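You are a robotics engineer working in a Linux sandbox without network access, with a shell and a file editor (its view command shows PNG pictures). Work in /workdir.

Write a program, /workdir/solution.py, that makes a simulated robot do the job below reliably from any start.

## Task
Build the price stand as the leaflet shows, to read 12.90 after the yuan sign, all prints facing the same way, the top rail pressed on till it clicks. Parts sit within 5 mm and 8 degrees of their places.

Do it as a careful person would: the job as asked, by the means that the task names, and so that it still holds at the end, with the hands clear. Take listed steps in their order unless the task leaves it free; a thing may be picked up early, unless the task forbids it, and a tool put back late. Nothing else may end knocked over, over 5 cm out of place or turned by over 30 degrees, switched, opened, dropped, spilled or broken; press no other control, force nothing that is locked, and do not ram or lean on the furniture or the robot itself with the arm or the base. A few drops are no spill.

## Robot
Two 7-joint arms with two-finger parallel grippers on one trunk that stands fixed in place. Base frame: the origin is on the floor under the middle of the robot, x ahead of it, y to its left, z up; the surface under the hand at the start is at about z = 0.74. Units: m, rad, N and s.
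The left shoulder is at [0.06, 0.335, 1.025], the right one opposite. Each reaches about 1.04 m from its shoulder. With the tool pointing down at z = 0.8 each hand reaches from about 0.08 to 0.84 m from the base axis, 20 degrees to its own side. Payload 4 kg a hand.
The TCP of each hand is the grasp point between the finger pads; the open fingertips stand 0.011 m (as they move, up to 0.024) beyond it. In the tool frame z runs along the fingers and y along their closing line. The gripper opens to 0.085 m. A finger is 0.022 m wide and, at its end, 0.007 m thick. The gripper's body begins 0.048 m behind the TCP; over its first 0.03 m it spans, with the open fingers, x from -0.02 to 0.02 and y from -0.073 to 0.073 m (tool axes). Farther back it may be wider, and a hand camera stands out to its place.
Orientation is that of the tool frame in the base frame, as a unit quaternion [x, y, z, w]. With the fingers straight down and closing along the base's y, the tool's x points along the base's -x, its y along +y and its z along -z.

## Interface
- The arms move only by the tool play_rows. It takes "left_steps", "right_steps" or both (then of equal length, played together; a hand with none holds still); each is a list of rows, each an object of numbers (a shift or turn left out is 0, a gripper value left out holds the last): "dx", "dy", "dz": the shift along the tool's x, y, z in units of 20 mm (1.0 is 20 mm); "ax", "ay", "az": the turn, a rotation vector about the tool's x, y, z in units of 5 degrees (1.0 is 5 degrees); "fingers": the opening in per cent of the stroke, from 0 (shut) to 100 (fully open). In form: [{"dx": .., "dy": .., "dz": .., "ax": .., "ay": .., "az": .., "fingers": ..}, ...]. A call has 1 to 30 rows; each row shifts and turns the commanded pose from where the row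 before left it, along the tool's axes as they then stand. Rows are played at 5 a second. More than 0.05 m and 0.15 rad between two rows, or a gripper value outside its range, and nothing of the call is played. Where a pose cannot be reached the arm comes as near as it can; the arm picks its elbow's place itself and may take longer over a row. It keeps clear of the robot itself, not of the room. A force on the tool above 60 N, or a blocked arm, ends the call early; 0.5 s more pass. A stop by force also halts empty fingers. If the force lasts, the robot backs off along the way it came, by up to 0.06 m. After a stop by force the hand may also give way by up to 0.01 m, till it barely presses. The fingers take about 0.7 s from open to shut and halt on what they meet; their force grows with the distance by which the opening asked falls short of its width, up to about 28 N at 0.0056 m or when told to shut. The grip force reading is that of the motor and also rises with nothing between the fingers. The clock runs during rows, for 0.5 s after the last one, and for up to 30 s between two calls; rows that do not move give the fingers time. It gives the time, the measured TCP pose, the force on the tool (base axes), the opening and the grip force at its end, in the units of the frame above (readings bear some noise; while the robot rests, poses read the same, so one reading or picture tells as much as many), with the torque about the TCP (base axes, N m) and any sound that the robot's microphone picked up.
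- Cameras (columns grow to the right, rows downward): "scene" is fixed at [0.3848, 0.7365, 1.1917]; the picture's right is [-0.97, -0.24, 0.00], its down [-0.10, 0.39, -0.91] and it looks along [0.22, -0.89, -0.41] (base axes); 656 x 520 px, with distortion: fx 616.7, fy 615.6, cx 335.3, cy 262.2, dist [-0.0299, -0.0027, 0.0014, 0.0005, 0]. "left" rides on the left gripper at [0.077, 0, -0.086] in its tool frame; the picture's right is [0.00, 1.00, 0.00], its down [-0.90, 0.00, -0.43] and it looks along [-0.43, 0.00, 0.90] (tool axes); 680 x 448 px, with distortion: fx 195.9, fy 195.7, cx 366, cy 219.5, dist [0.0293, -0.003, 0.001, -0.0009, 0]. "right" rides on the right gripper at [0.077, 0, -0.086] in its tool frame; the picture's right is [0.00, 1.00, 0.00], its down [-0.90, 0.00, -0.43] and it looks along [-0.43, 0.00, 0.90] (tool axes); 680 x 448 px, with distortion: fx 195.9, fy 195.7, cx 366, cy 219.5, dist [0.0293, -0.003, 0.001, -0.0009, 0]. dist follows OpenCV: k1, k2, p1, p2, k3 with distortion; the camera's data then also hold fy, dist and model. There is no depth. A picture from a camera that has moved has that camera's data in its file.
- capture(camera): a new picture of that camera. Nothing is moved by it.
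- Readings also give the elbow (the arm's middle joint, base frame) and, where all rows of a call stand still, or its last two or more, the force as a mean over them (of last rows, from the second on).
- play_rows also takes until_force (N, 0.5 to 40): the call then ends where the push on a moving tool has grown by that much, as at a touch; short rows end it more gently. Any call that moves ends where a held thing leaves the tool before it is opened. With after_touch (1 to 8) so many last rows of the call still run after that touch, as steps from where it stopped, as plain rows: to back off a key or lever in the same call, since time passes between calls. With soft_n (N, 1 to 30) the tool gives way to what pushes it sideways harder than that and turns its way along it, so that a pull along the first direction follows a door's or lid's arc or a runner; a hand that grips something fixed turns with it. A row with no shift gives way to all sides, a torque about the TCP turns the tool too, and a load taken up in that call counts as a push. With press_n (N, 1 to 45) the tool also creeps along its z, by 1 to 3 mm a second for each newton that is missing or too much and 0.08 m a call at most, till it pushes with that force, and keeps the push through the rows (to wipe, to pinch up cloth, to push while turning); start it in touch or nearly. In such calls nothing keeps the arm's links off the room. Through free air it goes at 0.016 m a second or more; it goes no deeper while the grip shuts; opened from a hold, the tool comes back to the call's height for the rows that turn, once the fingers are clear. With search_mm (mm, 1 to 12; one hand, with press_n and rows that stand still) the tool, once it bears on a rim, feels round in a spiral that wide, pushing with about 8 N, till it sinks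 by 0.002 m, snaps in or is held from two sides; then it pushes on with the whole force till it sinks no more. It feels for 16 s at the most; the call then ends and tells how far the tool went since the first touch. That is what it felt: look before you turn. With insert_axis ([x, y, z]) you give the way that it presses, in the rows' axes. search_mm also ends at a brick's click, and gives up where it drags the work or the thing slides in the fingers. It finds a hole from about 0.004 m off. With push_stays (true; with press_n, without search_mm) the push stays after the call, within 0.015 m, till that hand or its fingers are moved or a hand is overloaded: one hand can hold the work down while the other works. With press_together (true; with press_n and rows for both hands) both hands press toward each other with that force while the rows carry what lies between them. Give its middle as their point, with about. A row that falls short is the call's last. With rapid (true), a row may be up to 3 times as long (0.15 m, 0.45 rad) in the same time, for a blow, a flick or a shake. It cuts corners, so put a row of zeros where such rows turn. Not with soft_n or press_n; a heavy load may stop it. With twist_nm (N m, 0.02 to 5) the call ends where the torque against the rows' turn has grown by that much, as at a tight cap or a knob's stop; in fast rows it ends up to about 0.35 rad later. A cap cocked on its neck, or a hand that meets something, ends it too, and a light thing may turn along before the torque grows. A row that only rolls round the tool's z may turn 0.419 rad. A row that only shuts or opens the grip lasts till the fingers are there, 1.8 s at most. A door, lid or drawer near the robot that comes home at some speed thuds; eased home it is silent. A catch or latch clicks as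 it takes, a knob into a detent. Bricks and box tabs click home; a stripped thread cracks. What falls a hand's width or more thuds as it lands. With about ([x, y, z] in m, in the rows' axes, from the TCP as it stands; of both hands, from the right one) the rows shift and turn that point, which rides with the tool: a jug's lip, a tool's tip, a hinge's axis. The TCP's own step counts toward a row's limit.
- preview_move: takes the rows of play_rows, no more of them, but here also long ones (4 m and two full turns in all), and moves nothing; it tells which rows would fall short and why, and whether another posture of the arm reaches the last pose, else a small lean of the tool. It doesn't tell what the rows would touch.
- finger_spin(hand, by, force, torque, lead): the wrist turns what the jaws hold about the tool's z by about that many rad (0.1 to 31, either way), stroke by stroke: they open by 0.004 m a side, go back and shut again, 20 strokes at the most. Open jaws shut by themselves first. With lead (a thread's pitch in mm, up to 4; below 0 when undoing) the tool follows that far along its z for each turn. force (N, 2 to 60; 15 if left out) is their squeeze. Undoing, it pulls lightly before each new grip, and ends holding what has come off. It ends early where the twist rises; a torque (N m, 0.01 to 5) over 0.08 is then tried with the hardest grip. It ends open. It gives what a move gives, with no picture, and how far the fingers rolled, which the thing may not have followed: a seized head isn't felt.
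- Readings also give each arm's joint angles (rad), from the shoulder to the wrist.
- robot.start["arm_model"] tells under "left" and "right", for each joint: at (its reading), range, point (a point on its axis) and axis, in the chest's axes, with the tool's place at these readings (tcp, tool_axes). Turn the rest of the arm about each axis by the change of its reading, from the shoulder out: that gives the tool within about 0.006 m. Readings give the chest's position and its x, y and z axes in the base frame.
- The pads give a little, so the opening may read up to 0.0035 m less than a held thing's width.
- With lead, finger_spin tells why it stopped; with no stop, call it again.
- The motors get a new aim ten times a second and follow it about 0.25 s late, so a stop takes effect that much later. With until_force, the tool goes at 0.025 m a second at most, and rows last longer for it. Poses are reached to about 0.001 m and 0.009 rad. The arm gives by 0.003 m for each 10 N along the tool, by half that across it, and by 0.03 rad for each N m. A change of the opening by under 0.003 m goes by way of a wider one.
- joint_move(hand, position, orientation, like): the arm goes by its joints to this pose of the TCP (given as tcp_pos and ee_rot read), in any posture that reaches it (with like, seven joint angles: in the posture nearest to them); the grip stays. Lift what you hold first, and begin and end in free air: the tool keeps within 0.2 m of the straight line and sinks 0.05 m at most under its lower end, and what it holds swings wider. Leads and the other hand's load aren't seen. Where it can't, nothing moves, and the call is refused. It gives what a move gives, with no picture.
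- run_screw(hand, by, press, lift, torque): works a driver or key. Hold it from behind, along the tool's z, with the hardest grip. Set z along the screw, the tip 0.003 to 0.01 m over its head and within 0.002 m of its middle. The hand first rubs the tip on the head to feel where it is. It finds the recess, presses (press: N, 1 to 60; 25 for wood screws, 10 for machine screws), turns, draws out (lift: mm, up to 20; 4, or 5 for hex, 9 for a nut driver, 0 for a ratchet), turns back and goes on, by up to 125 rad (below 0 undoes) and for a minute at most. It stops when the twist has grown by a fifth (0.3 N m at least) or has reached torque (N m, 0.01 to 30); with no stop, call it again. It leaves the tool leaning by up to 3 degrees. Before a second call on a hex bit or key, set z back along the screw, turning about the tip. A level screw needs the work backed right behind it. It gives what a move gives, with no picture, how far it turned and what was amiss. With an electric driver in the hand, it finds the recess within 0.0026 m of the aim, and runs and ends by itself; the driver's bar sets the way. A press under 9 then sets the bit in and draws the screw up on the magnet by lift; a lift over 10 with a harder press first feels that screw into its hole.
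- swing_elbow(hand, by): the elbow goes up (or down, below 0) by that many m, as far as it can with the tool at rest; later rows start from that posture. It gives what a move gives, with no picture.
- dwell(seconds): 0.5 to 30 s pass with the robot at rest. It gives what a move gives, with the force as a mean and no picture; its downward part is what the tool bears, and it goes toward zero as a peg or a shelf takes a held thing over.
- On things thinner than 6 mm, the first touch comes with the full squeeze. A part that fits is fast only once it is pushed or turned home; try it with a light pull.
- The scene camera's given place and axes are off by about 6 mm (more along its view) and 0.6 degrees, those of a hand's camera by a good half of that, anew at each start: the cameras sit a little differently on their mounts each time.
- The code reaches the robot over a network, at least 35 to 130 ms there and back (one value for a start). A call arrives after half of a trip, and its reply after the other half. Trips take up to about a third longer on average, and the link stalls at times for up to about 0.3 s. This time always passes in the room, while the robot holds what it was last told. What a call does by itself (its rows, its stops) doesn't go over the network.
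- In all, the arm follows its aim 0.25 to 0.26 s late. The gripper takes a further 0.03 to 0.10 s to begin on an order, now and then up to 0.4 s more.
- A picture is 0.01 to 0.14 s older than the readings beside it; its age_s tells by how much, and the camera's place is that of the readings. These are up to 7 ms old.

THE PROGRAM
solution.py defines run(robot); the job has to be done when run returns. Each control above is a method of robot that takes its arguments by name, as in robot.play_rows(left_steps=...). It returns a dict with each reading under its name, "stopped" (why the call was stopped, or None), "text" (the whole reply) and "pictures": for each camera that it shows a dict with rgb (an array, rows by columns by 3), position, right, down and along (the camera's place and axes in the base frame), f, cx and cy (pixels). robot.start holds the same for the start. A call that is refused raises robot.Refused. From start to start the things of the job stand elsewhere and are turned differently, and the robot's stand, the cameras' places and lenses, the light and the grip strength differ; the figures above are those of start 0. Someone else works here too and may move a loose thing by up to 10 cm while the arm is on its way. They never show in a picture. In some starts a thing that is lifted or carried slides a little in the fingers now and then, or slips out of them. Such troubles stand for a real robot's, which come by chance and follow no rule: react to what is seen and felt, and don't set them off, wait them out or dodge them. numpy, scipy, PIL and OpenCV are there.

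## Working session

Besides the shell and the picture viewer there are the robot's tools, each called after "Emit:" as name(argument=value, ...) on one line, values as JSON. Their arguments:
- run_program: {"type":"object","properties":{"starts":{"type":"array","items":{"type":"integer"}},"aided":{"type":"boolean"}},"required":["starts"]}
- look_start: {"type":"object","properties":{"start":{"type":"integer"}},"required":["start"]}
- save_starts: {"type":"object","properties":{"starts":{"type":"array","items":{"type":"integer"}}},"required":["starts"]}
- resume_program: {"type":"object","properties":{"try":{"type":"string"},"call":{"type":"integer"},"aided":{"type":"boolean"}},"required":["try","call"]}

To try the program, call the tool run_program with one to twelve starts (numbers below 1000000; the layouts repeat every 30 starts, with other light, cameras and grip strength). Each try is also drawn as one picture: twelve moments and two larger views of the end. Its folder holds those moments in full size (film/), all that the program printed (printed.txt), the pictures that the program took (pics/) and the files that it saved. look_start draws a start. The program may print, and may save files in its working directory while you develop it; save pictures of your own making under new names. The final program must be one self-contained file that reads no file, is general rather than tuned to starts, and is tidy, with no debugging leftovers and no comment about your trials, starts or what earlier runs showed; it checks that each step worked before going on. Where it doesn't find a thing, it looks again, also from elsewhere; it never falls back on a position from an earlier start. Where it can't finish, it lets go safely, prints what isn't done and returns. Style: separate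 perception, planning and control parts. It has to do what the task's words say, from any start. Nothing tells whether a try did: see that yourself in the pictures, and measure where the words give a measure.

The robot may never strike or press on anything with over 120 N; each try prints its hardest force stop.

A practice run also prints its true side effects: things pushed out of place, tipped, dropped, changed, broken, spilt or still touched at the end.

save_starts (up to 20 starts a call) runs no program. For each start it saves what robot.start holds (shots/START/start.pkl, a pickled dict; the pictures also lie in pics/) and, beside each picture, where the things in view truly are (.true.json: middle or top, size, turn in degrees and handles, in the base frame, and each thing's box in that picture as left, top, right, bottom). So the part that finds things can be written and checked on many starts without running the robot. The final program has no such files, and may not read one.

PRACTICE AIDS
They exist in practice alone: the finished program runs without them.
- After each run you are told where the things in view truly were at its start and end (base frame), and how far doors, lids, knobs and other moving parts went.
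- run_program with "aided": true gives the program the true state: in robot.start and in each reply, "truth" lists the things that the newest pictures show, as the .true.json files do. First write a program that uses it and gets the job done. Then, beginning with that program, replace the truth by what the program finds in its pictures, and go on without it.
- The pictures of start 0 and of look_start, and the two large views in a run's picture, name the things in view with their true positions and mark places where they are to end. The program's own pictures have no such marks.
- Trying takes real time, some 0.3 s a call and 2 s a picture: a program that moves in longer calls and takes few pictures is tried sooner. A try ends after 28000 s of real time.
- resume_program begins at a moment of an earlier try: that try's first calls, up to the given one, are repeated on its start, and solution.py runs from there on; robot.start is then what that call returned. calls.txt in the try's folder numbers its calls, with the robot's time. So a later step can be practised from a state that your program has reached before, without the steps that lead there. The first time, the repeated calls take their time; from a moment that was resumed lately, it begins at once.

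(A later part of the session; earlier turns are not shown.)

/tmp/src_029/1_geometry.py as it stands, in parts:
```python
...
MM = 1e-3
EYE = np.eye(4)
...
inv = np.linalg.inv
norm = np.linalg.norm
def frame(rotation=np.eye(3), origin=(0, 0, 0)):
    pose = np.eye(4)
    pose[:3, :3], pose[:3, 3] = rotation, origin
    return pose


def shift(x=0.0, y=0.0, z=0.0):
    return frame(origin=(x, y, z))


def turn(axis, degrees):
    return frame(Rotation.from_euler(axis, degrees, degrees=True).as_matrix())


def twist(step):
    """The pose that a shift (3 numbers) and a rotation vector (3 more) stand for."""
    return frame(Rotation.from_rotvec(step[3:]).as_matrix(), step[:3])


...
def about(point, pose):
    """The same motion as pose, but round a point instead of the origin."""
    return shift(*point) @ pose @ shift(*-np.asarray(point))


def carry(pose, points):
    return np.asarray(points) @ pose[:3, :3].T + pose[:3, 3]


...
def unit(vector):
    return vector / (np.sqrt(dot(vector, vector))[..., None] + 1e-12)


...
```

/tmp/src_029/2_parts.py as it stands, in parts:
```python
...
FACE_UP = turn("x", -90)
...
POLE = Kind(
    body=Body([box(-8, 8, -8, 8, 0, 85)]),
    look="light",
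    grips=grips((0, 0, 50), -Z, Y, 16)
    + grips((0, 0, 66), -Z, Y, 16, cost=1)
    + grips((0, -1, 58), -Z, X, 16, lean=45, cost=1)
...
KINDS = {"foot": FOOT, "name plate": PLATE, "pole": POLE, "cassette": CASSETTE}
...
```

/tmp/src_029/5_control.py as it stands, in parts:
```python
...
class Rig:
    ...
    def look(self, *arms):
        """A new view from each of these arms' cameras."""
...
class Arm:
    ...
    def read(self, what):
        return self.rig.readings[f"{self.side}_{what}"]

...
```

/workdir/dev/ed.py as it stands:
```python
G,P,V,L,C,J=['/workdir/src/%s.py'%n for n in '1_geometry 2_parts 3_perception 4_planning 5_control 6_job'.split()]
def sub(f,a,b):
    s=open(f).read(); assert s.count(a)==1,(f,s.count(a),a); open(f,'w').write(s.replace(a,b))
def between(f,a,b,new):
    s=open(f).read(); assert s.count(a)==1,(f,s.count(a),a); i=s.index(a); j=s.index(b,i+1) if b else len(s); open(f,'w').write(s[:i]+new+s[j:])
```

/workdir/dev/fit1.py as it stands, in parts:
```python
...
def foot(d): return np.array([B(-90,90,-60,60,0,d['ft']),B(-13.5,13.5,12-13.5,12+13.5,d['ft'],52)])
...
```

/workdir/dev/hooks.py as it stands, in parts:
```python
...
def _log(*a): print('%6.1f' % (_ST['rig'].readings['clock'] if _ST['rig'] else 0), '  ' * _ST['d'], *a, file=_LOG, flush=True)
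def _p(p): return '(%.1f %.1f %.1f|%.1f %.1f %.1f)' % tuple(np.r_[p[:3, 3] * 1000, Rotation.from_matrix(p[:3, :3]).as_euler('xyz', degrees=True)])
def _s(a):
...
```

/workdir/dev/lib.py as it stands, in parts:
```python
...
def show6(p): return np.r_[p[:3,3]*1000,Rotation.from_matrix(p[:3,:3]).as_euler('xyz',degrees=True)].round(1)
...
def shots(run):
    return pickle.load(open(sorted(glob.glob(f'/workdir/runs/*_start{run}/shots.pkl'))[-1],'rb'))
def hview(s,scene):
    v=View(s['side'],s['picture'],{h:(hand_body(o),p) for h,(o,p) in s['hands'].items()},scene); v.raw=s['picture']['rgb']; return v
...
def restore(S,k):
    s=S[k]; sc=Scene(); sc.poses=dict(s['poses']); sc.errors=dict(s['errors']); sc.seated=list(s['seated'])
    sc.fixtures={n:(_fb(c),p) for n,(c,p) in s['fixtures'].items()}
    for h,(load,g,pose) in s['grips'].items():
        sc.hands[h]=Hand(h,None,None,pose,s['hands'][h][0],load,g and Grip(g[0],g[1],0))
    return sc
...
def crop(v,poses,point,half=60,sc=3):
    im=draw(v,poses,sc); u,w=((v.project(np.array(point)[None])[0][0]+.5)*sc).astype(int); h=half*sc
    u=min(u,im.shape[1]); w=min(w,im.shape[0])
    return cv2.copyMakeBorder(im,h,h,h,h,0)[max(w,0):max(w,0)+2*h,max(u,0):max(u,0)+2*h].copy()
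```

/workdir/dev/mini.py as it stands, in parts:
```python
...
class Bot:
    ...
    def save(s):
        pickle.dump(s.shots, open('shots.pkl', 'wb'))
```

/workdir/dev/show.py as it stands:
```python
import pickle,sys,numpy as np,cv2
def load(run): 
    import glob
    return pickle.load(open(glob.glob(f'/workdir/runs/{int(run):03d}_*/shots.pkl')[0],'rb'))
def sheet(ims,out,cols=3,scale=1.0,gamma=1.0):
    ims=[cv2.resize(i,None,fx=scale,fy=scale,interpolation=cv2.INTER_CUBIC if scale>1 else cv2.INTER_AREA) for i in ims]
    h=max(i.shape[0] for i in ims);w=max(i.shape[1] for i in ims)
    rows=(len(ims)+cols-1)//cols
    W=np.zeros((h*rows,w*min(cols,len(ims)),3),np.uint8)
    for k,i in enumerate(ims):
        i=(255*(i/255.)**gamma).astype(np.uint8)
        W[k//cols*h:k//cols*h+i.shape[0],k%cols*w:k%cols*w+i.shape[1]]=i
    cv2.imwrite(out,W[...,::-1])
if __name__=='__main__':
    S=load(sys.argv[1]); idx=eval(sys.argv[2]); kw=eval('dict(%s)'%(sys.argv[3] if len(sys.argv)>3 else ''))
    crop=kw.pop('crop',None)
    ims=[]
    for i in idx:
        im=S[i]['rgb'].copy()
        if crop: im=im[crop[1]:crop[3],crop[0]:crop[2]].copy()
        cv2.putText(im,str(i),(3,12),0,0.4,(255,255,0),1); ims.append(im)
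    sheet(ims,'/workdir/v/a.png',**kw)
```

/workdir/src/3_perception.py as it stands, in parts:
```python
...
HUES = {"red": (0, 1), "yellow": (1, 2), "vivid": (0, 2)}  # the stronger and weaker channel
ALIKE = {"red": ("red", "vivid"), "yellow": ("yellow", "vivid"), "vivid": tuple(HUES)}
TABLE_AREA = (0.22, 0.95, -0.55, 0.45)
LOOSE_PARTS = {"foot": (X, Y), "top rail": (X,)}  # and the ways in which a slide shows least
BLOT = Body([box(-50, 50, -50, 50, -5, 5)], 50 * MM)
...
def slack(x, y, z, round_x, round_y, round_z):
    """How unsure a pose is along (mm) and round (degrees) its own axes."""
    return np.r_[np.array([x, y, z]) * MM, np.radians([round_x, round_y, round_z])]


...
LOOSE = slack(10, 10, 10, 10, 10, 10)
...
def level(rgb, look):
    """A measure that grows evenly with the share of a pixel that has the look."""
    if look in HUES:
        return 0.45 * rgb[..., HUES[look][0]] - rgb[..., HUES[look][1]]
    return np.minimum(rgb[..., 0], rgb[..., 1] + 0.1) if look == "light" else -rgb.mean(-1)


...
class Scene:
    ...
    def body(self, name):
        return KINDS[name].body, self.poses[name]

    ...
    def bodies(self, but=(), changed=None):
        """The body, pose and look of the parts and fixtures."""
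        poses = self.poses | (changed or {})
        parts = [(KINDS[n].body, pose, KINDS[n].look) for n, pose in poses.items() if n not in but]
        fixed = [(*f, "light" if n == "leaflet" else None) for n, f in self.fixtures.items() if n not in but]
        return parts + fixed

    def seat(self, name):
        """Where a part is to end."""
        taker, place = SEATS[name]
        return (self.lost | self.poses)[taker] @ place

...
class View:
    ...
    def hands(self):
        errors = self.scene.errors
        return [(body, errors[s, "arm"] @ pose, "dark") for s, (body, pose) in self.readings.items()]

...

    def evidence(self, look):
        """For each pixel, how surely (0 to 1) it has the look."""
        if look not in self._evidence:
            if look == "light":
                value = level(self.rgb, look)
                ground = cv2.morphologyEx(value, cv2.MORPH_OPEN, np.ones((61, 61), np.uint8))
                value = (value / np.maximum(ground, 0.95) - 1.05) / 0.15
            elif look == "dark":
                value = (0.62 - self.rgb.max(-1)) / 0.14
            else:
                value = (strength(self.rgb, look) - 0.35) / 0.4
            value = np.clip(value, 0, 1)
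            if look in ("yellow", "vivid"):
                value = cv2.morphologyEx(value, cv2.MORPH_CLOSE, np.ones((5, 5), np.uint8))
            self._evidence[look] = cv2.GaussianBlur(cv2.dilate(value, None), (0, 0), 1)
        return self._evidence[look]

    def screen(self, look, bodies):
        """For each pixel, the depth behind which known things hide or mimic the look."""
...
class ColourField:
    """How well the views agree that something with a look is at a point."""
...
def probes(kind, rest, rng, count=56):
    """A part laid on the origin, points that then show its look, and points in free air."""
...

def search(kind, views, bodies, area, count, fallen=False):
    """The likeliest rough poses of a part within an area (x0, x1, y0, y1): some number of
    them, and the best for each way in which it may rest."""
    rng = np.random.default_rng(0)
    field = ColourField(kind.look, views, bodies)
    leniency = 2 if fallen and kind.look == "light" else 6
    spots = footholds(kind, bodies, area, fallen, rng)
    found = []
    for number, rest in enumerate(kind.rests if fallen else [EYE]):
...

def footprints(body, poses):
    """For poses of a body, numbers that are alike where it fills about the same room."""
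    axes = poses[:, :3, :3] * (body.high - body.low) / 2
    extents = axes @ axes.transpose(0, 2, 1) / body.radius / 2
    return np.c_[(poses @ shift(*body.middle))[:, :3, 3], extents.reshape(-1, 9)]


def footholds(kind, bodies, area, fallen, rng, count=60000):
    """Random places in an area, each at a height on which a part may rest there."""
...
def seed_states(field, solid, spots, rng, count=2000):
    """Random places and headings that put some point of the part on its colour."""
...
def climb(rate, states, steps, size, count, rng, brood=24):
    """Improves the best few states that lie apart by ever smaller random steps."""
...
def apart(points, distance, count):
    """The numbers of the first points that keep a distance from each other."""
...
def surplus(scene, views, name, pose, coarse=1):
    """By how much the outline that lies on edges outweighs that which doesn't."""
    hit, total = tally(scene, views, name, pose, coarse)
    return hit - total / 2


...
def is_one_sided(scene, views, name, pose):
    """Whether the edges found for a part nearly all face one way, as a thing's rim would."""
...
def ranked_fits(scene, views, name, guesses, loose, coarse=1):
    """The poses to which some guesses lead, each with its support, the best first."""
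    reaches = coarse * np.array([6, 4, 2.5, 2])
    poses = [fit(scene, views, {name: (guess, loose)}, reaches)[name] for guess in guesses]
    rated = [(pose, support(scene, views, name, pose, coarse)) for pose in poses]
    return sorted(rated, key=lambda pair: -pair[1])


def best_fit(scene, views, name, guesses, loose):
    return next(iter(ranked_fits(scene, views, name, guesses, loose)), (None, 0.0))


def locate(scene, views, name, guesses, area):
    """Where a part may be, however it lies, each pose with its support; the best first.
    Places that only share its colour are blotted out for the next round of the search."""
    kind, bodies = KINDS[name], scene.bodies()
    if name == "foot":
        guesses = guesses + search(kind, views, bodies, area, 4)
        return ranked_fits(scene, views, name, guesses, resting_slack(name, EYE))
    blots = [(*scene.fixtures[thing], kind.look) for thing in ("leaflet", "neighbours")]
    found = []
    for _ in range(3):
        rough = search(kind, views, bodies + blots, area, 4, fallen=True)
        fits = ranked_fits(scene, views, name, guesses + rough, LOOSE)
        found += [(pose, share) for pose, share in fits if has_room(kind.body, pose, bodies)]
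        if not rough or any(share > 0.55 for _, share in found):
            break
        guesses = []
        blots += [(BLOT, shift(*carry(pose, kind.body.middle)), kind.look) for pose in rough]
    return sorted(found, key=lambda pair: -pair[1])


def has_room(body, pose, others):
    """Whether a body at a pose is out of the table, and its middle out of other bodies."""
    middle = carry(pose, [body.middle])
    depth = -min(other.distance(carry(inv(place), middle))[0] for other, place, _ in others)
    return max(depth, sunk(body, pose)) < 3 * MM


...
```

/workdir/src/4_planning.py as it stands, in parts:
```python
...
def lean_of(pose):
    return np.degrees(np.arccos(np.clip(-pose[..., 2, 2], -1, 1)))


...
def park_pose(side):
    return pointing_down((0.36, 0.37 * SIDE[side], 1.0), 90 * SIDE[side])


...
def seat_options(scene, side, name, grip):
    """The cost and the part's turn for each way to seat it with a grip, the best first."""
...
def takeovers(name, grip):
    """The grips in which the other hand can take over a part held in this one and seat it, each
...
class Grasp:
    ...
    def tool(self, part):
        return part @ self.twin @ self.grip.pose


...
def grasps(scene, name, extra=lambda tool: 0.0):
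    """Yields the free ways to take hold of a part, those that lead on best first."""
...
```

View /workdir/v/a.png

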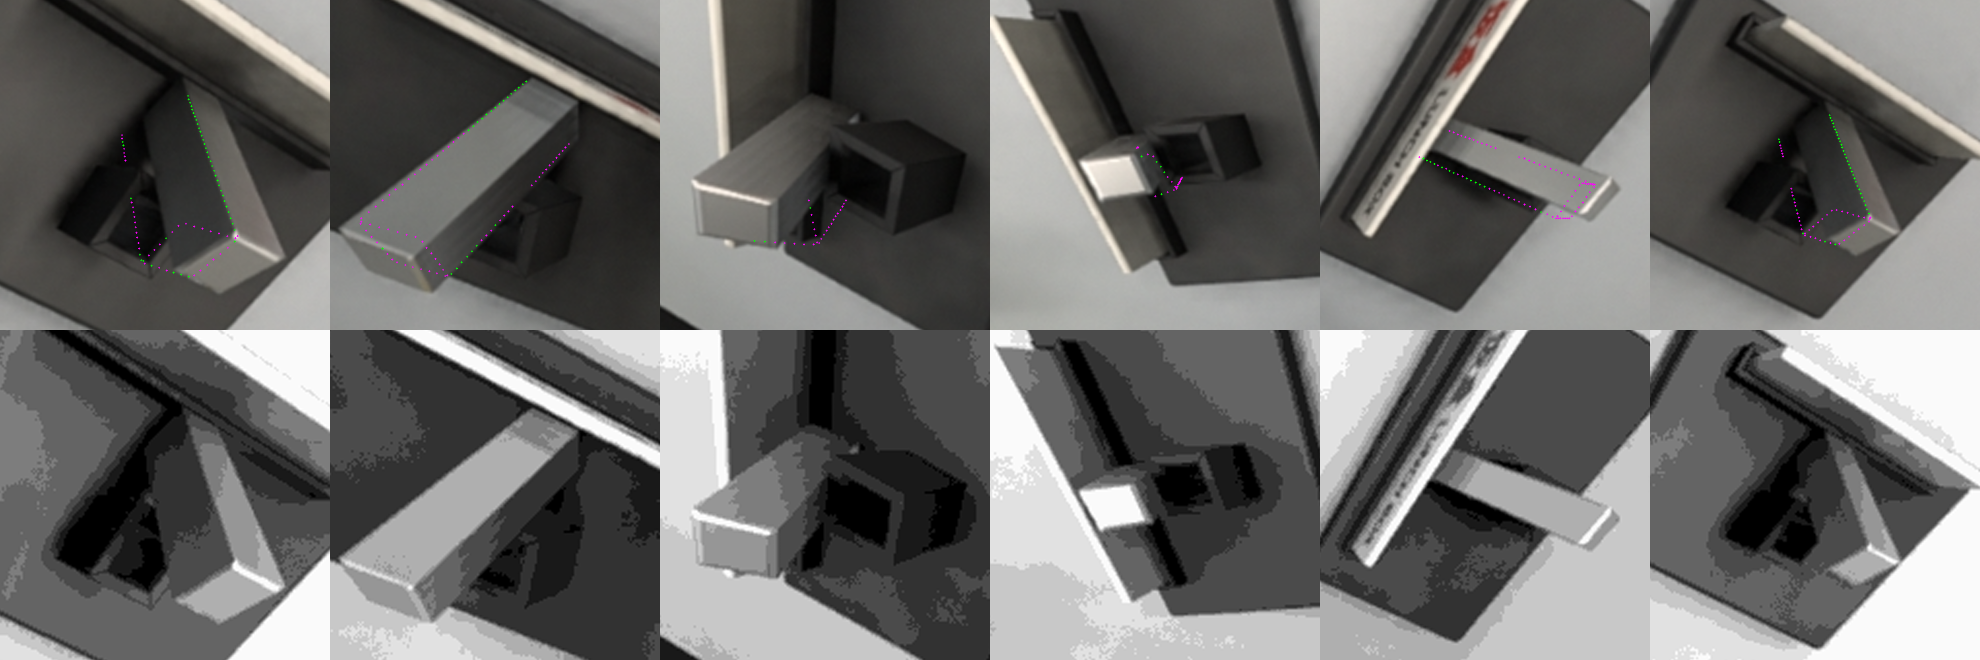

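```bash
cd /workdir && cat > dev/t55.py <<'EOF'
exec(open('/workdir/dev/lib.py').read())
st=int(sys.argv[1]); ks=eval(sys.argv[2])
S=shots(st); sc=restore(S,ks[0]); sc.poses.pop('pole',None)
V=[hview(S[k],sc) for k in ks]; foot=sc.poses['foot']
rng=np.random.default_rng(0); gs=[]
for _ in range(500):
    a=rng.uniform([-45,-32,20],[45,-10,26])*MM; b=rng.uniform([-14,-2,58],[14,14,68])*MM
    z=unit(b-a); x=unit(np.cross(Z,z)); gs.append(foot@frame(np.c_[x,np.cross(z,x),z],a)@turn('z',rng.normal(0,12)))
t=time.time(); fits=ranked_fits(sc,V,'pole',gs,LOOSE); print(time.time()-t)
for p,s in fits[:8]: print(st,'%.2f'%s,show6(inv(foot)@p),'%.1f'%surplus(sc,V,'pole',p))
p=fits[0][0]; pickle.dump(p,open('dev/pole%d.pkl'%st,'wb'))
ims=[cv2.resize(crop(v,{'pole':p},carry(foot,[0,0,.04]),90,3),(330,330)) for v in V]
sheet(ims,'/workdir/v/%s.png'%st,6,1)
EOF
grep "way round pole\|study  pole" runs/024_start421/log.txt | cut -c1-120 | head -8
OMP_NUM_THREADS=1 python3 dev/t55.py 444 42,43,44 & OMP_NUM_THREADS=1 python3 dev/t55.py 421 55,56,57; wait; python3 -c "
from PIL import Image
a,b=[Image.open('/workdir/v/%d.png'%k).crop((0,0,990,330)) for k in (444,421)]
c=Image.new('RGB',(1980,330)); c.paste(a,(0,0)); c.paste(b,(990,0)); c.save('/workdir/v/a.png')"
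```

```text
  42.7  way round pole [6, 7, 8, 9] (555.4 169.4 745.8|0.0 -0.1 -179.3) lead inf sup 0.64
 245.5      study  pole (633.2 154.0 743.5|17.1 9.3 -28.2)
 258.6        way round pole [39, 40, 41] (632.8 152.8 743.6|14.7 3.0 -3.8) lead inf sup 0.16
 258.6      study  pole (462.5 -78.5 766.9|-83.6 -10.9 -8.0)
 275.2        way round pole [42, 43, 44] (460.9 -5.9 737.3|-0.5 -0.2 -109.2) lead inf sup 0.29
 325.4      study  pole (697.7 -234.2 734.3|0.1 -0.8 -168.9)
 348.0        way round pole [55, 56, 57] (626.4 -213.5 755.4|-3.3 -5.2 89.8) lead inf sup 0.35
 348.0      study  pole (695.2 -247.3 741.3|0.8 -7.2 -50.4)
7.409459352493286
421 0.00 [  12.3  -26.1   20.2   42.9  -10.8 -133.7] 0.0
421 0.00 [  20.7  -20.    25.6   27.8    1.2 -149.2] 0.0
421 0.00 [  20.7  -28.1   25.2   44.6    1.1 -148.9] 0.0
421 0.00 [-33.8 -17.2  23.9  43.6   7.7 112. ] 0.0
421 0.00 [  16.7  -17.7   24.1   33.    -1.4 -129.9] 0.0
421 0.00 [-17.1 -21.3  25.3  43.6 -12.8 143.6] 0.0
421 0.00 [   8.5  -24.6   22.3   30.3  -11.3 -166.8] 0.0
421 0.00 [  29.9  -14.7   21.4   30.6   -2.4 -121. ] 0.0
32.53099870681763
444 0.75 [   0.9  -29.6   22.7   31.9   -3.2 -174. ] 61.7
444 0.69 [   1.6  -28.7   22.2   31.1   -1.7 -175.1] 49.2
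444 0.62 [   2.3  -27.9   22.2   30.    -6.8 -165.6] 33.4
444 0.46 [   5.6  -22.6   21.8   27.3   -0.2 -170.7] -4.8
444 0.44 [   8.6  -19.9   19.5   25.3    2.6 -171.4] -9.0
444 0.40 [-12.1 -27.8  20.5  30.6  10.  164. ] -16.6
444 0.39 [  0.2 -29.6  25.5  38.4  -2.7 178.7] -22.1
444 0.39 [ -12.6  -26.3   19.7   32.9   -1.2 -178.9] -20.5
```

View /workdir/v/a.png

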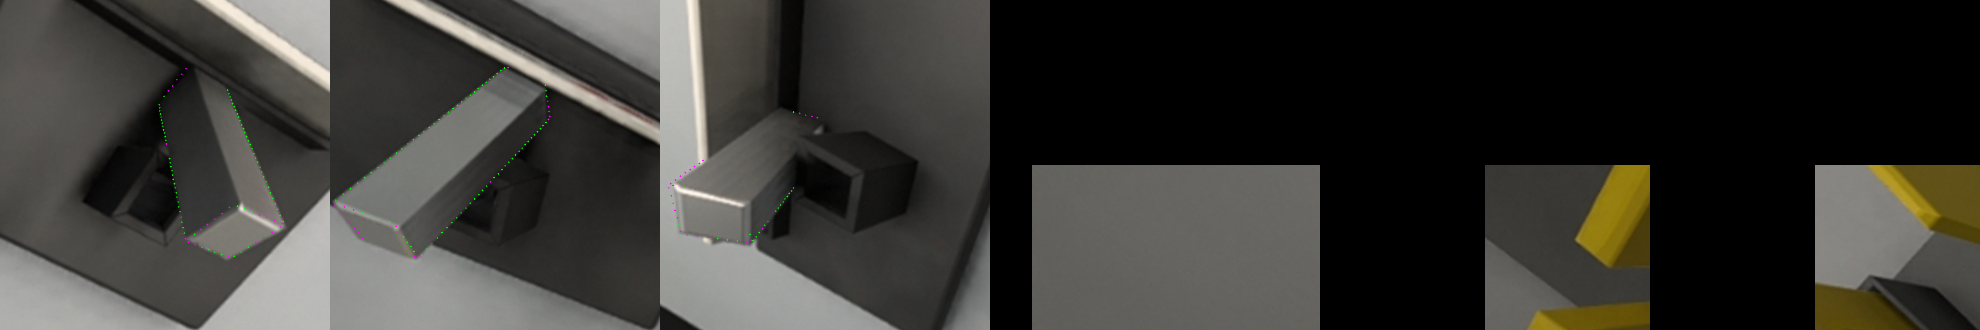

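```bash
cd /workdir && cat > dev/t56.py <<'EOF'
exec(open('/workdir/dev/lib.py').read())
S=shots(421); ims=[]
for k in (33,35,36,37,38,42,43,44,46,48,50,52):
    sc=restore(S,k); v=hview(S[k],sc); foot=sc.poses['foot']
    ims.append(cv2.resize(crop(v,{},carry(foot,[0,0,.04]),110,3),(300,300)))
sheet(ims,'/workdir/v/a.png',6,1)
EOF
python3 dev/t56.py
```

```text
(no output)
```

View /workdir/v/a.png

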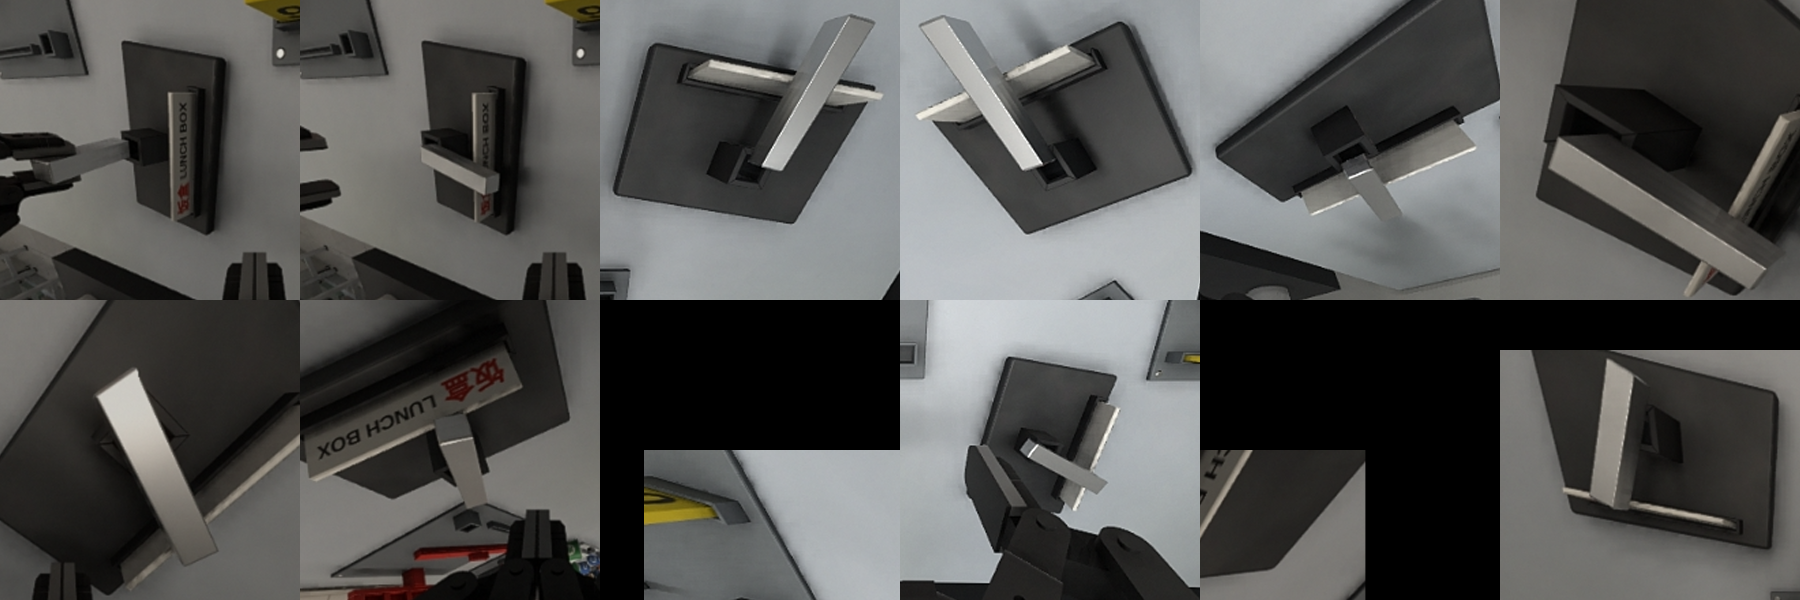

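```bash
cd /workdir && cp -r src /tmp/src_030 && python3 - <<'EOF'
exec(open('/workdir/dev/ed.py').read())
sub(V,'''            elif look == "dark":
                value = (0.62''','''            elif look == "pale":
                value = level(self.rgb, "light")
                ground = cv2.morphologyEx(value, cv2.MORPH_OPEN, np.ones((KER, KER), np.uint8))
                value = (value - ground - PA) / PB
            elif look == "dark":
                value = (0.62''')
sub(V,'''"vivid": tuple(HUES)}''','''"vivid": tuple(HUES)}
ALIKE["pale"] = ("light",)
KER, PA, PB = 35, 0.12, 0.12''')
sub(V,'''def footprints(''','''def search_on_foot(kind, views, bodies, foot, count):
    """Rough poses of a light part that lies or leans on the dark foot."""
    rng = np.random.default_rng(0)
    field = ColourField("pale", views, bodies)
    laid, solid, air = probes(kind, FACE_UP, rng)
    points = np.r_[solid, air]

    def rate(states):
        turns = Rotation.from_euler("xyz", states[:, 3:]).as_matrix()
        values = field(points @ turns.transpose(0, 2, 1) + states[:, None, :3])
        inside, outside = np.hsplit(values, [len(solid)])
        return (inside**2).mean(1) - (outside**2).mean(1)

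    low, high = np.array([[-0.1, -0.08, 0.005, -1.2, 0, -np.pi], [0.1, 0.08, 0.06, 1.2, 0, np.pi]])
    states = rng.uniform(low, high, (20000, 6))
    states[:, :3] = carry(foot, states[:, :3])
    states, scores = climb(rate, states, slack(8, 8, 8, 12, 8, 12), 0.04, count, rng)
    return [frame(Rotation.from_euler("xyz", s[3:]).as_matrix(), s[:3]) @ laid for s in states[np.argsort(-scores)]]


def footprints(''')
EOF
cat > dev/t57.py <<'EOF'
exec(open('/workdir/dev/lib.py').read())
ims=[]
for st,ks in ((444,(39,40,41)),(444,(42,43,44)),(421,(36,37,38)),(421,(42,43,44))):
    S=shots(st); sc=restore(S,ks[0]); sc.poses.pop('pole',None); foot=sc.poses['foot']
    V=[hview(S[k],sc) for k in ks]; t=time.time()
    gs=search_on_foot(POLE,V,sc.bodies(),foot,20); t1=time.time()-t
    fits=[best_fit(sc,V,'pole',[g],LOOSE) for g in gs]
    order=np.argsort([-s for _,s in fits])
    print(st,ks,'%.1f %.1f'%(t1,time.time()-t),[(int(k),round(fits[k][1],2)) for k in order[:5]],show6(inv(foot)@fits[order[0]][0]),show6(inv(foot)@gs[0]))
    for v in V:
        ims.append(cv2.resize(crop(v,{'pole':fits[order[0]][0]},carry(foot,[0,0,.04]),100,3),(260,260)))
    for v in V:
        v.raw=np.repeat((v.evidence('pale')*(0.3+.7*(v.screen('pale',sc.bodies())>0))*255).astype(np.uint8)[...,None],3,2)
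        ims.append(cv2.resize(crop(v,{'pole':gs[0]},carry(foot,[0,0,.04]),100,3),(260,260)))
sheet(ims,'/workdir/v/a.png',6,1)
EOF
OMP_NUM_THREADS=1 python3 dev/t57.py
```

```text
444 (39, 40, 41) 1.6 3.1 [(0, np.float64(0.79)), (5, np.float64(0.36)), (3, np.float64(0.34)), (1, np.float64(0.34)), (8, np.float64(0.3))] [   0.2   15.5   94.4 -148.1   -1.2 -177.5] [  -2.5   20.6  100.6 -147.1   -3.8 -174.6]
444 (42, 43, 44) 1.3 2.8 [(0, np.float64(0.75)), (1, np.float64(0.75)), (11, np.float64(0.42)), (2, np.float64(0.42)), (4, np.float64(0.38))] [  0.8 -29.7  22.7 -32.    2.2   4.4] [  0.2 -32.3  19.4 -31.7  -3.6  -8. ]
421 (36, 37, 38) 1.0 2.6 [(0, np.float64(0.49)), (8, np.float64(0.31)), (1, np.float64(0.28)), (14, np.float64(0.27)), (15, np.float64(0.27))] [  -2.9    8.1   62.6  -96.1   -0.7 -176.8] [  -6.2    9.6   62.7  -95.4   -3.7 -170.9]
421 (42, 43, 44) 1.2 2.9 [(0, np.float64(0.46)), (1, np.float64(0.41)), (2, np.float64(0.4)), (3, np.float64(0.37)), (4, np.float64(0.32))] [-20.4 -42.7  48.5 -79.4   6.4 -16.4] [-18.  -35.1  46.2 -72.8   3.2 -15.1]
```

View /workdir/v/a.png

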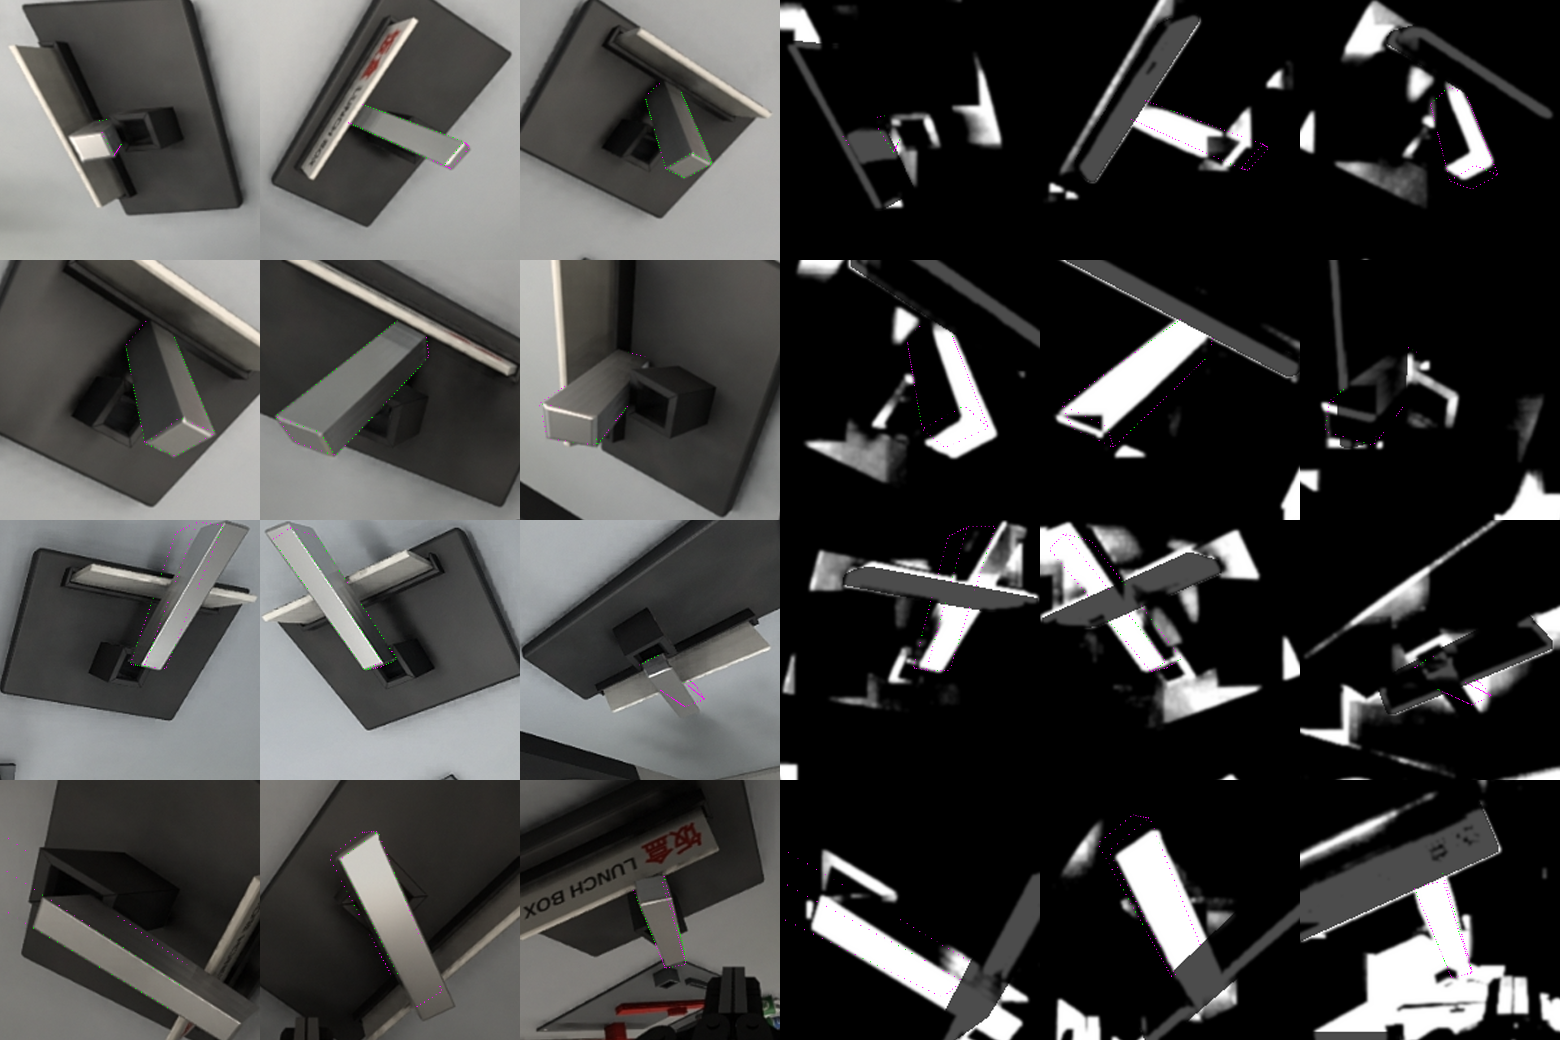

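```bash
cd /workdir && cp /tmp/src_030/3_perception.py src/ && python3 - <<'EOF'
exec(open('/workdir/dev/ed.py').read())
sub(V,'''                value = level(self.rgb, look)
                ground = cv2.morphologyEx(value, cv2.MORPH_OPEN, np.ones((61, 61), np.uint8))
                value = (value / np.maximum(ground, 0.95) - 1.05) / 0.15
''','''                value, ground = self._light_and_ground(61)
                value = (value / np.maximum(ground, 0.95) - 1.05) / 0.15
            elif look == "pale":
                value, ground = self._light_and_ground(35)
                value = (value - ground - 0.12) / 0.12
''')
sub(V,'''    def evidence(self, look):
        """For each pixel, how surely (0 to 1) it has the look."""
''','''    def _light_and_ground(self, width):
        """The picture's lightness, and the same without light things of less than some width."""
        value = level(self.rgb, "light")
        return value, cv2.morphologyEx(value, cv2.MORPH_OPEN, np.ones((width, width), np.uint8))

    def evidence(self, look):
        """For each pixel, how surely (0 to 1) it has the look. "light" is lighter than the
        table, "pale" only lighter than what lies round it."""
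''')
sub(V,'''ALIKE = {"red": ("red", "vivid"), "yellow": ("yellow", "vivid"), "vivid": tuple(HUES)}
''','''ALIKE = {"red": ("red", "vivid"), "yellow": ("yellow", "vivid"), "vivid": tuple(HUES)}
ALIKE["pale"] = ("light",)
''')
between(V,"def search(kind","def footprints(",'''def rater(field, solid, air, leniency, tilt_cost):
    """A function that rates states (place and three angles) of a part with these probes."""
    points = np.r_[solid, air]

    def rate(states):
        turns = Rotation.from_euler("xyz", states[:, 3:]).as_matrix()
        values = field(points @ turns.transpose(0, 2, 1) + states[:, None, :3])
        inside, outside = np.hsplit(values, [len(solid)])
        tilt = norm(states[:, 3:5], axis=1)
        return (inside**2).mean(1) - (outside**leniency).mean(1) - tilt_cost * tilt

    return rate


def pose_of(state):
    return frame(Rotation.from_euler("xyz", state[3:]).as_matrix(), state[:3])


def search(kind, views, bodies, area, count, fallen=False):
    """The likeliest rough poses of a part within an area (x0, x1, y0, y1): some number of
    them, and the best for each way in which it may rest."""
    rng = np.random.default_rng(0)
    field = ColourField(kind.look, views, bodies)
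    leniency = 2 if fallen and kind.look == "light" else 6
    spots = footholds(kind, bodies, area, fallen, rng)
    found = []
    for number, rest in enumerate(kind.rests if fallen else [EYE]):
        laid, solid, air = probes(kind, rest, rng)
        rate, states = rater(field, solid, air, leniency, 0.3), seed_states(field, solid, spots, rng)
        size = norm(solid[:, :2], axis=1).max()
        steps = slack(10, 10, 3 * fallen, 8 * fallen, 8 * fallen, 0.55 / max(size, 0.02))
        for state, score in zip(*climb(rate, states, steps, size, 3 * count + 12, rng)):
            found += [(score, number, pose_of(state) @ laid)] if score > 0.1 else []
    found.sort(key=lambda entry: -entry[0])
    poses = np.array([pose for _, _, pose in found]).reshape(-1, 4, 4)
    firsts = np.unique([number for _, number, _ in found], return_index=True)[1]
    return list(poses[sorted({*firsts, *apart(footprints(kind.body, poses), 0.015, count)})])


def search_on_foot(kind, views, bodies, foot, count):
    """The likeliest rough poses of a light part that lies or leans on the dark foot."""
    rng = np.random.default_rng(0)
    laid, solid, air = probes(kind, FACE_UP, rng)
    rate = rater(ColourField("pale", views, bodies), solid, air, 2, 0)
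    states = rng.uniform(-1, 1, (20000, 6)) * slack(100, 80, 28, 70, 0, 180)
    states[:, :3] = carry(foot @ shift(z=33 * MM), states[:, :3])
    states, scores = climb(rate, states, slack(8, 8, 8, 12, 8, 12), 0.04, 20, rng)
    return [pose_of(state) @ laid for state in states[np.argsort(-scores)[:count]]]


''')
sub(V,'''        blots += [(BLOT, shift(*carry(pose, kind.body.middle)), kind.look) for pose in rough]
    return sorted(found, key=lambda pair: -pair[1])
''','''        blots += [(BLOT, shift(*carry(pose, kind.body.middle)), kind.look) for pose in rough]
    if kind.look == "light" and "foot" in scene.poses and all(share < 0.55 for _, share in found):
        rough = search_on_foot(kind, views, bodies, scene.poses["foot"], 5)
        pose, share = jolted_fit(scene, views, name, rough)
        found += [(pose, share)] if has_room(kind.body, pose, bodies) else []
    return sorted(found, key=lambda pair: -pair[1])
''')
sub(V,'''def locate(''','''def jolted_fit(scene, views, name, guesses):
    """As best_fit for a loose part, which is then jolted to get it off wrong edges nearby."""
    rng, middle = np.random.default_rng(0), KINDS[name].body.middle
    pose, share = best_fit(scene, views, name, guesses, LOOSE)
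    for _ in range(4):
        jolts = rng.normal(size=(16, 6)) * slack(3, 3, 5, 6, 6, 10)
        guesses = [pose, *(pose @ about(middle, twist(jolt)) for jolt in jolts)]
        pose, share = best_fit(scene, views, name, guesses, LOOSE)
    return pose, share


def locate(''')
EOF
cat > dev/t57.py <<'EOF'
exec(open('/workdir/dev/lib.py').read())
ims=[]
for st,ks in ((444,(39,40,41)),(444,(42,43,44)),(421,(36,37,38)),(421,(42,43,44))):
    S=shots(st); sc=restore(S,ks[0]); sc.poses.pop('pole',None); foot=sc.poses['foot']
    V=[hview(S[k],sc) for k in ks]; t=time.time()
    f=locate(sc,V,'pole',[sc.seat('pole')],np.repeat(foot[:2,3],2)+[-.3,.3,-.3,.3]); p=f[0][0]
    print(st,ks,'%.1f'%(time.time()-t),[round(float(s),2) for _,s in f[:5]],show6(inv(foot)@p),is_one_sided(sc,V,'pole',p))
    for v in V:
        ims.append(cv2.resize(crop(v,{'pole':p},carry(foot,[0,0,.04]),100,3),(300,300)))
    sc.poses['pole']=p
    for h in sc.hands.values(): h.pose=park_pose(h.side)
    for g in itertools.islice(grasps(sc,'pole'),3):
        print('   ',g.side,g.grip.seats,g.opening,show6(g.twin@g.grip.pose),round(lean_of(g.tool(p))),bool(seat_options(sc,g.side,'pole',g.grip)),len(takeovers('pole',g.grip)))
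sheet(ims,'/workdir/v/a.png',6,1)
EOF
OMP_NUM_THREADS=1 python3 dev/t57.py
```

```text
444 (39, 40, 41) 6.8 [0.79, 0.42, 0.41, 0.36, 0.35] [   0.2   15.5   94.4 -148.1   -1.2 -177.5] False
    left True 0.036000000000000004 [ 0.   0.  10.9  0.   0.   0. ] 32 True 0
    left True 0.036000000000000004 [ 0.   0.  10.9 -0.   0.   0. ] 32 True 0
    left True 0.036000000000000004 [   0.     0.    10.9    0.     0.  -180. ] 32 True 0
444 (42, 43, 44) 5.9 [0.75, 0.21, 0.1, 0.02] [  0.9 -29.7  22.6 -31.9   2.4   4.8] False
    left True 0.036000000000000004 [  0.    0.   74.1 180.    0.  180. ] 32 True 0
    left True 0.036000000000000004 [  0.    0.   74.1 180.    0.  180. ] 32 True 0
    right True 0.036000000000000004 [  0.    0.   74.1 180.    0.   90. ] 32 True 0
421 (36, 37, 38) 6.9 [0.79, 0.39, 0.25, 0.19, 0.17] [ -1.1   8.7  60.6 -88.2  -0.1 177. ] False
    right True 0.036000000000000004 [  0. -18.  75. 180. -45.  90.] 43 True 6
    left True 0.036000000000000004 [  0. -18.  10.  -0.  45.  90.] 47 True 6
    left True 0.036000000000000004 [  0. -18.  10.   0. -45. -90.] 47 True 6
421 (42, 43, 44) 7.2 [0.46, 0.27, 0.25, 0.22, 0.2] [-21.3 -56.1  44.9 -78.8  -4.6 -17.2] False
    right True 0.036000000000000004 [  0. -18.  75. 180. -45.  90.] 34 True 6
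    left True 0.036000000000000004 [  0. -18.  75. 180.  45. -90.] 34 True 6
    left True 0.036000000000000004 [  0. -18.  75. 180. -45.  90.] 34 True 6
```

View /workdir/v/a.png

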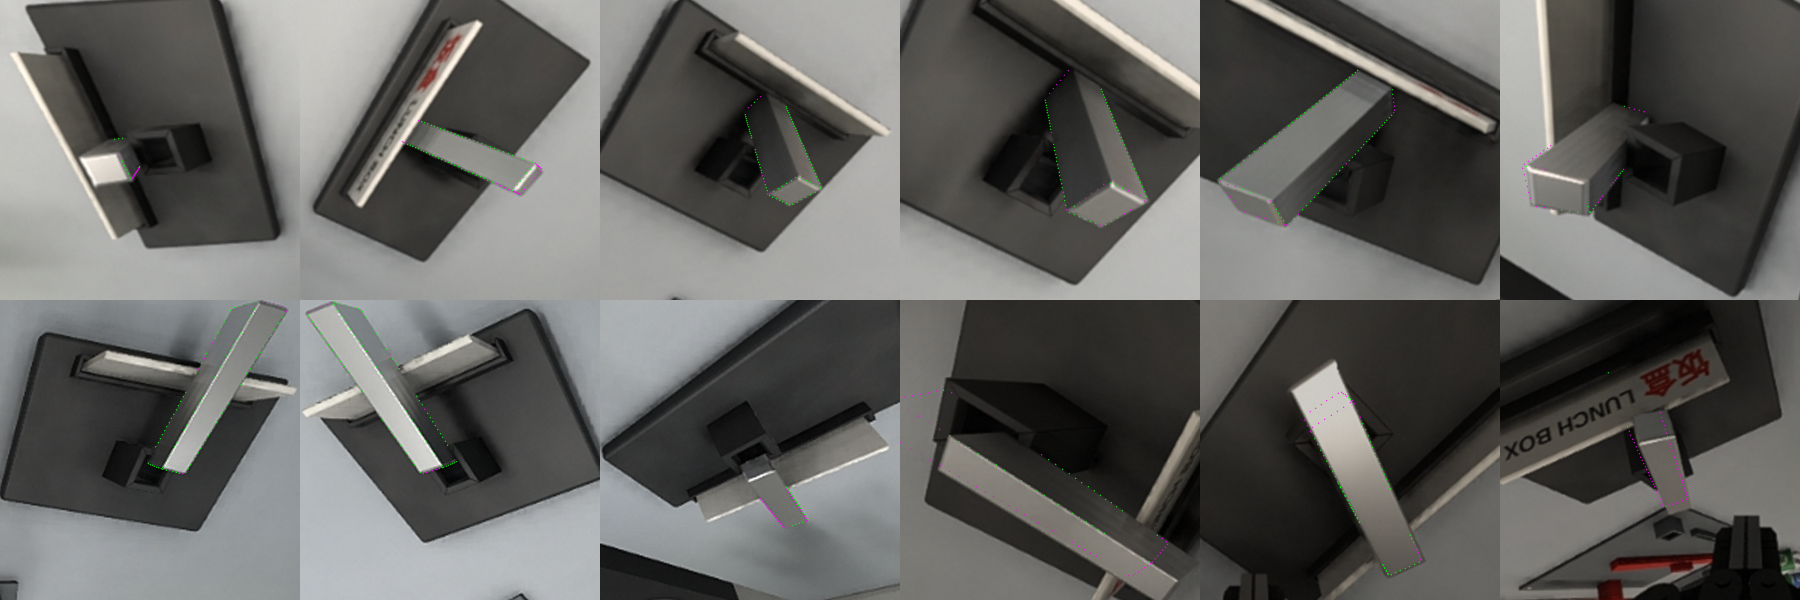

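```bash
cd /workdir && cat > dev/t58.py <<'EOF'
exec(open('/workdir/dev/lib.py').read())
import re
out=[]
for d in sorted(glob.glob('/workdir/runs/02[59]_start*'))[int(sys.argv[1])::2]:
    S=pickle.load(open(d+'/shots.pkl','rb')); txt=open(d+'/log.txt').read()
    sets=[(m[1],eval(m[2])) for m in re.finditer(r'way round (.*?) (\[\d+, \d+, \d+\])',txt)]
    for what,ks in sets[:2]:
        sc=restore(S,ks[0])
        if 'pole' in sc.seated or len(sc.poses)<8: continue
        k2=ks[-1]+1
        if what=='foot': sc.poses['foot']=S[k2]['poses']['foot']
        if what=='pole': continue
        V=[hview(S[k],sc) for k in ks]
        for n in ('pole','name plate'):
            if n==what or n in sc.seated: continue
            keep=sc.poses.pop(n)
            rough=search_on_foot(KINDS[n],V,sc.bodies(),sc.poses['foot'],5); p,s=jolted_fit(sc,V,n,rough)
            out.append((n[:4],round(float(s),2),int(has_room(KINDS[n].body,p,sc.bodies())),int(is_one_sided(sc,V,n,p))))
            sc.poses[n]=keep
print(out)
EOF
OMP_NUM_THREADS=1 python3 dev/t58.py 0 & OMP_NUM_THREADS=1 python3 dev/t58.py 1; wait; cat dev/drop.py
```

```text
[('pole', 0.35, 0, 0), ('name', 0.33, 0, 0), ('pole', 0.39, 0, 0), ('name', 0.32, 1, 0), ('pole', 0.4, 1, 0), ('name', 0.41, 1, 0), ('pole', 0.48, 1, 0), ('name', 0.56, 0, 0), ('pole', 0.57, 1, 1), ('name', 0.57, 1, 0), ('pole', 0.31, 1, 1), ('name', 0.45, 1, 0), ('pole', 0.28, 0, 1), ('name', 0.38, 1, 0), ('pole', 0.32, 0, 0), ('name', 0.55, 0, 0), ('pole', 0.04, 0, 1), ('pole', 0.24, 0, 0), ('name', 0.71, 0, 0), ('pole', 0.18, 1, 0), ('name', 0.33, 1, 1), ('pole', 0.26, 1, 1), ('name', 0.46, 1, 1)]
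[('pole', 0.27, 0, 0), ('name', 0.17, 0, 0), ('pole', 0.3, 1, 1), ('name', 0.62, 1, 0), ('pole', 0.23, 1, 0), ('name', 0.25, 1, 1), ('pole', 0.59, 1, 0), ('name', 0.82, 0, 1), ('pole', 0.42, 1, 0), ('name', 0.51, 1, 1), ('pole', 0.44, 0, 1), ('name', 0.33, 0, 0), ('pole', 0.65, 1, 0), ('name', 0.4, 1, 0), ('pole', 0.38, 0, 1), ('name', 0.41, 1, 0), ('pole', 0.64, 1, 0), ('name', 0.53, 0, 0), ('pole', 0.69, 1, 1), ('name', 0.62, 0, 0), ('pole', 0.61, 1, 0), ('name', 0.68, 1, 0), ('pole', 0.27, 0, 0), ('name', 0.2, 0, 0)]

# ---------------- development only: lets go of parts in transit, to exercise the recovery ----------------
_DROPS = {n: 1 for n in SEATS}; _D = {'rng': None, 'on': False}
_lu = Builder.line_up
def _lu2(self, arm):
    if _D['rng'] is None: _D['rng'] = np.random.default_rng(int(abs(self.rig.robot.start['left_wrist_force'][0]) * 10 + self.rig.robot.start['pictures']['left']['rgb'][::7, ::7].sum()))
    if 'picked' not in _D:
        _D['picked'] = [list(SEATS)[k] for k in _D['rng'].choice(10, 4, replace=False, p=np.array([3, 2, 2, 1.5, 1.5, 1.5, 1.5, 1.5, 2, 3]) / 19.5)]
        for n in SEATS: _DROPS[n] = int(n in _D['picked'])
    self.scout.watch_stand(arm.other); _D['on'] = arm if _DROPS[arm.hand.load] else False
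    try: return _lu(self, arm)
    finally: _D['on'] = False
Builder.line_up = _lu2
_fo = Arm.follow
def _fo2(self, poses, *a, **k):
    if _D['on'] is self and len(poses) > 2:
        _D['on'] = False; n = self.hand.load; _DROPS[n] -= 1; cut = _D['rng'].integers(1, len(poses)); _log('DROP', n, cut, len(poses), _p(poses[cut]))
        _fo(self, poses[:cut], *a, **k)
        st = untwist(inv(self.pose) @ poses[cut]) / ROW_UNITS / 3; row = dict(zip(ROW_KEYS, st.tolist()))
        w = self.hand.grip.width; self.hand.load = None; self.scene.forget(n); _D['miss'] = n if _D['rng'].random() < _FORCE_DRAG else None
        self.play([{**row, 'fingers': min(100, 100 * (w + .012) / STROKE)}, row, row]); self.set_fingers(0)
        raise Setback(f'the {n} left the fingers')
    return _fo(self, poses, *a, **k)
Arm.follow = _fo2

_FORCE_DRAG = 0.1
_fp = Builder.fit_part
def _fp2(self, name):
    if _D.get('miss') == name: _D['miss'] = None; self.misses[name] += [EYE] * 3
    return _fp(self, name)
Builder.fit_part = _fp2
```

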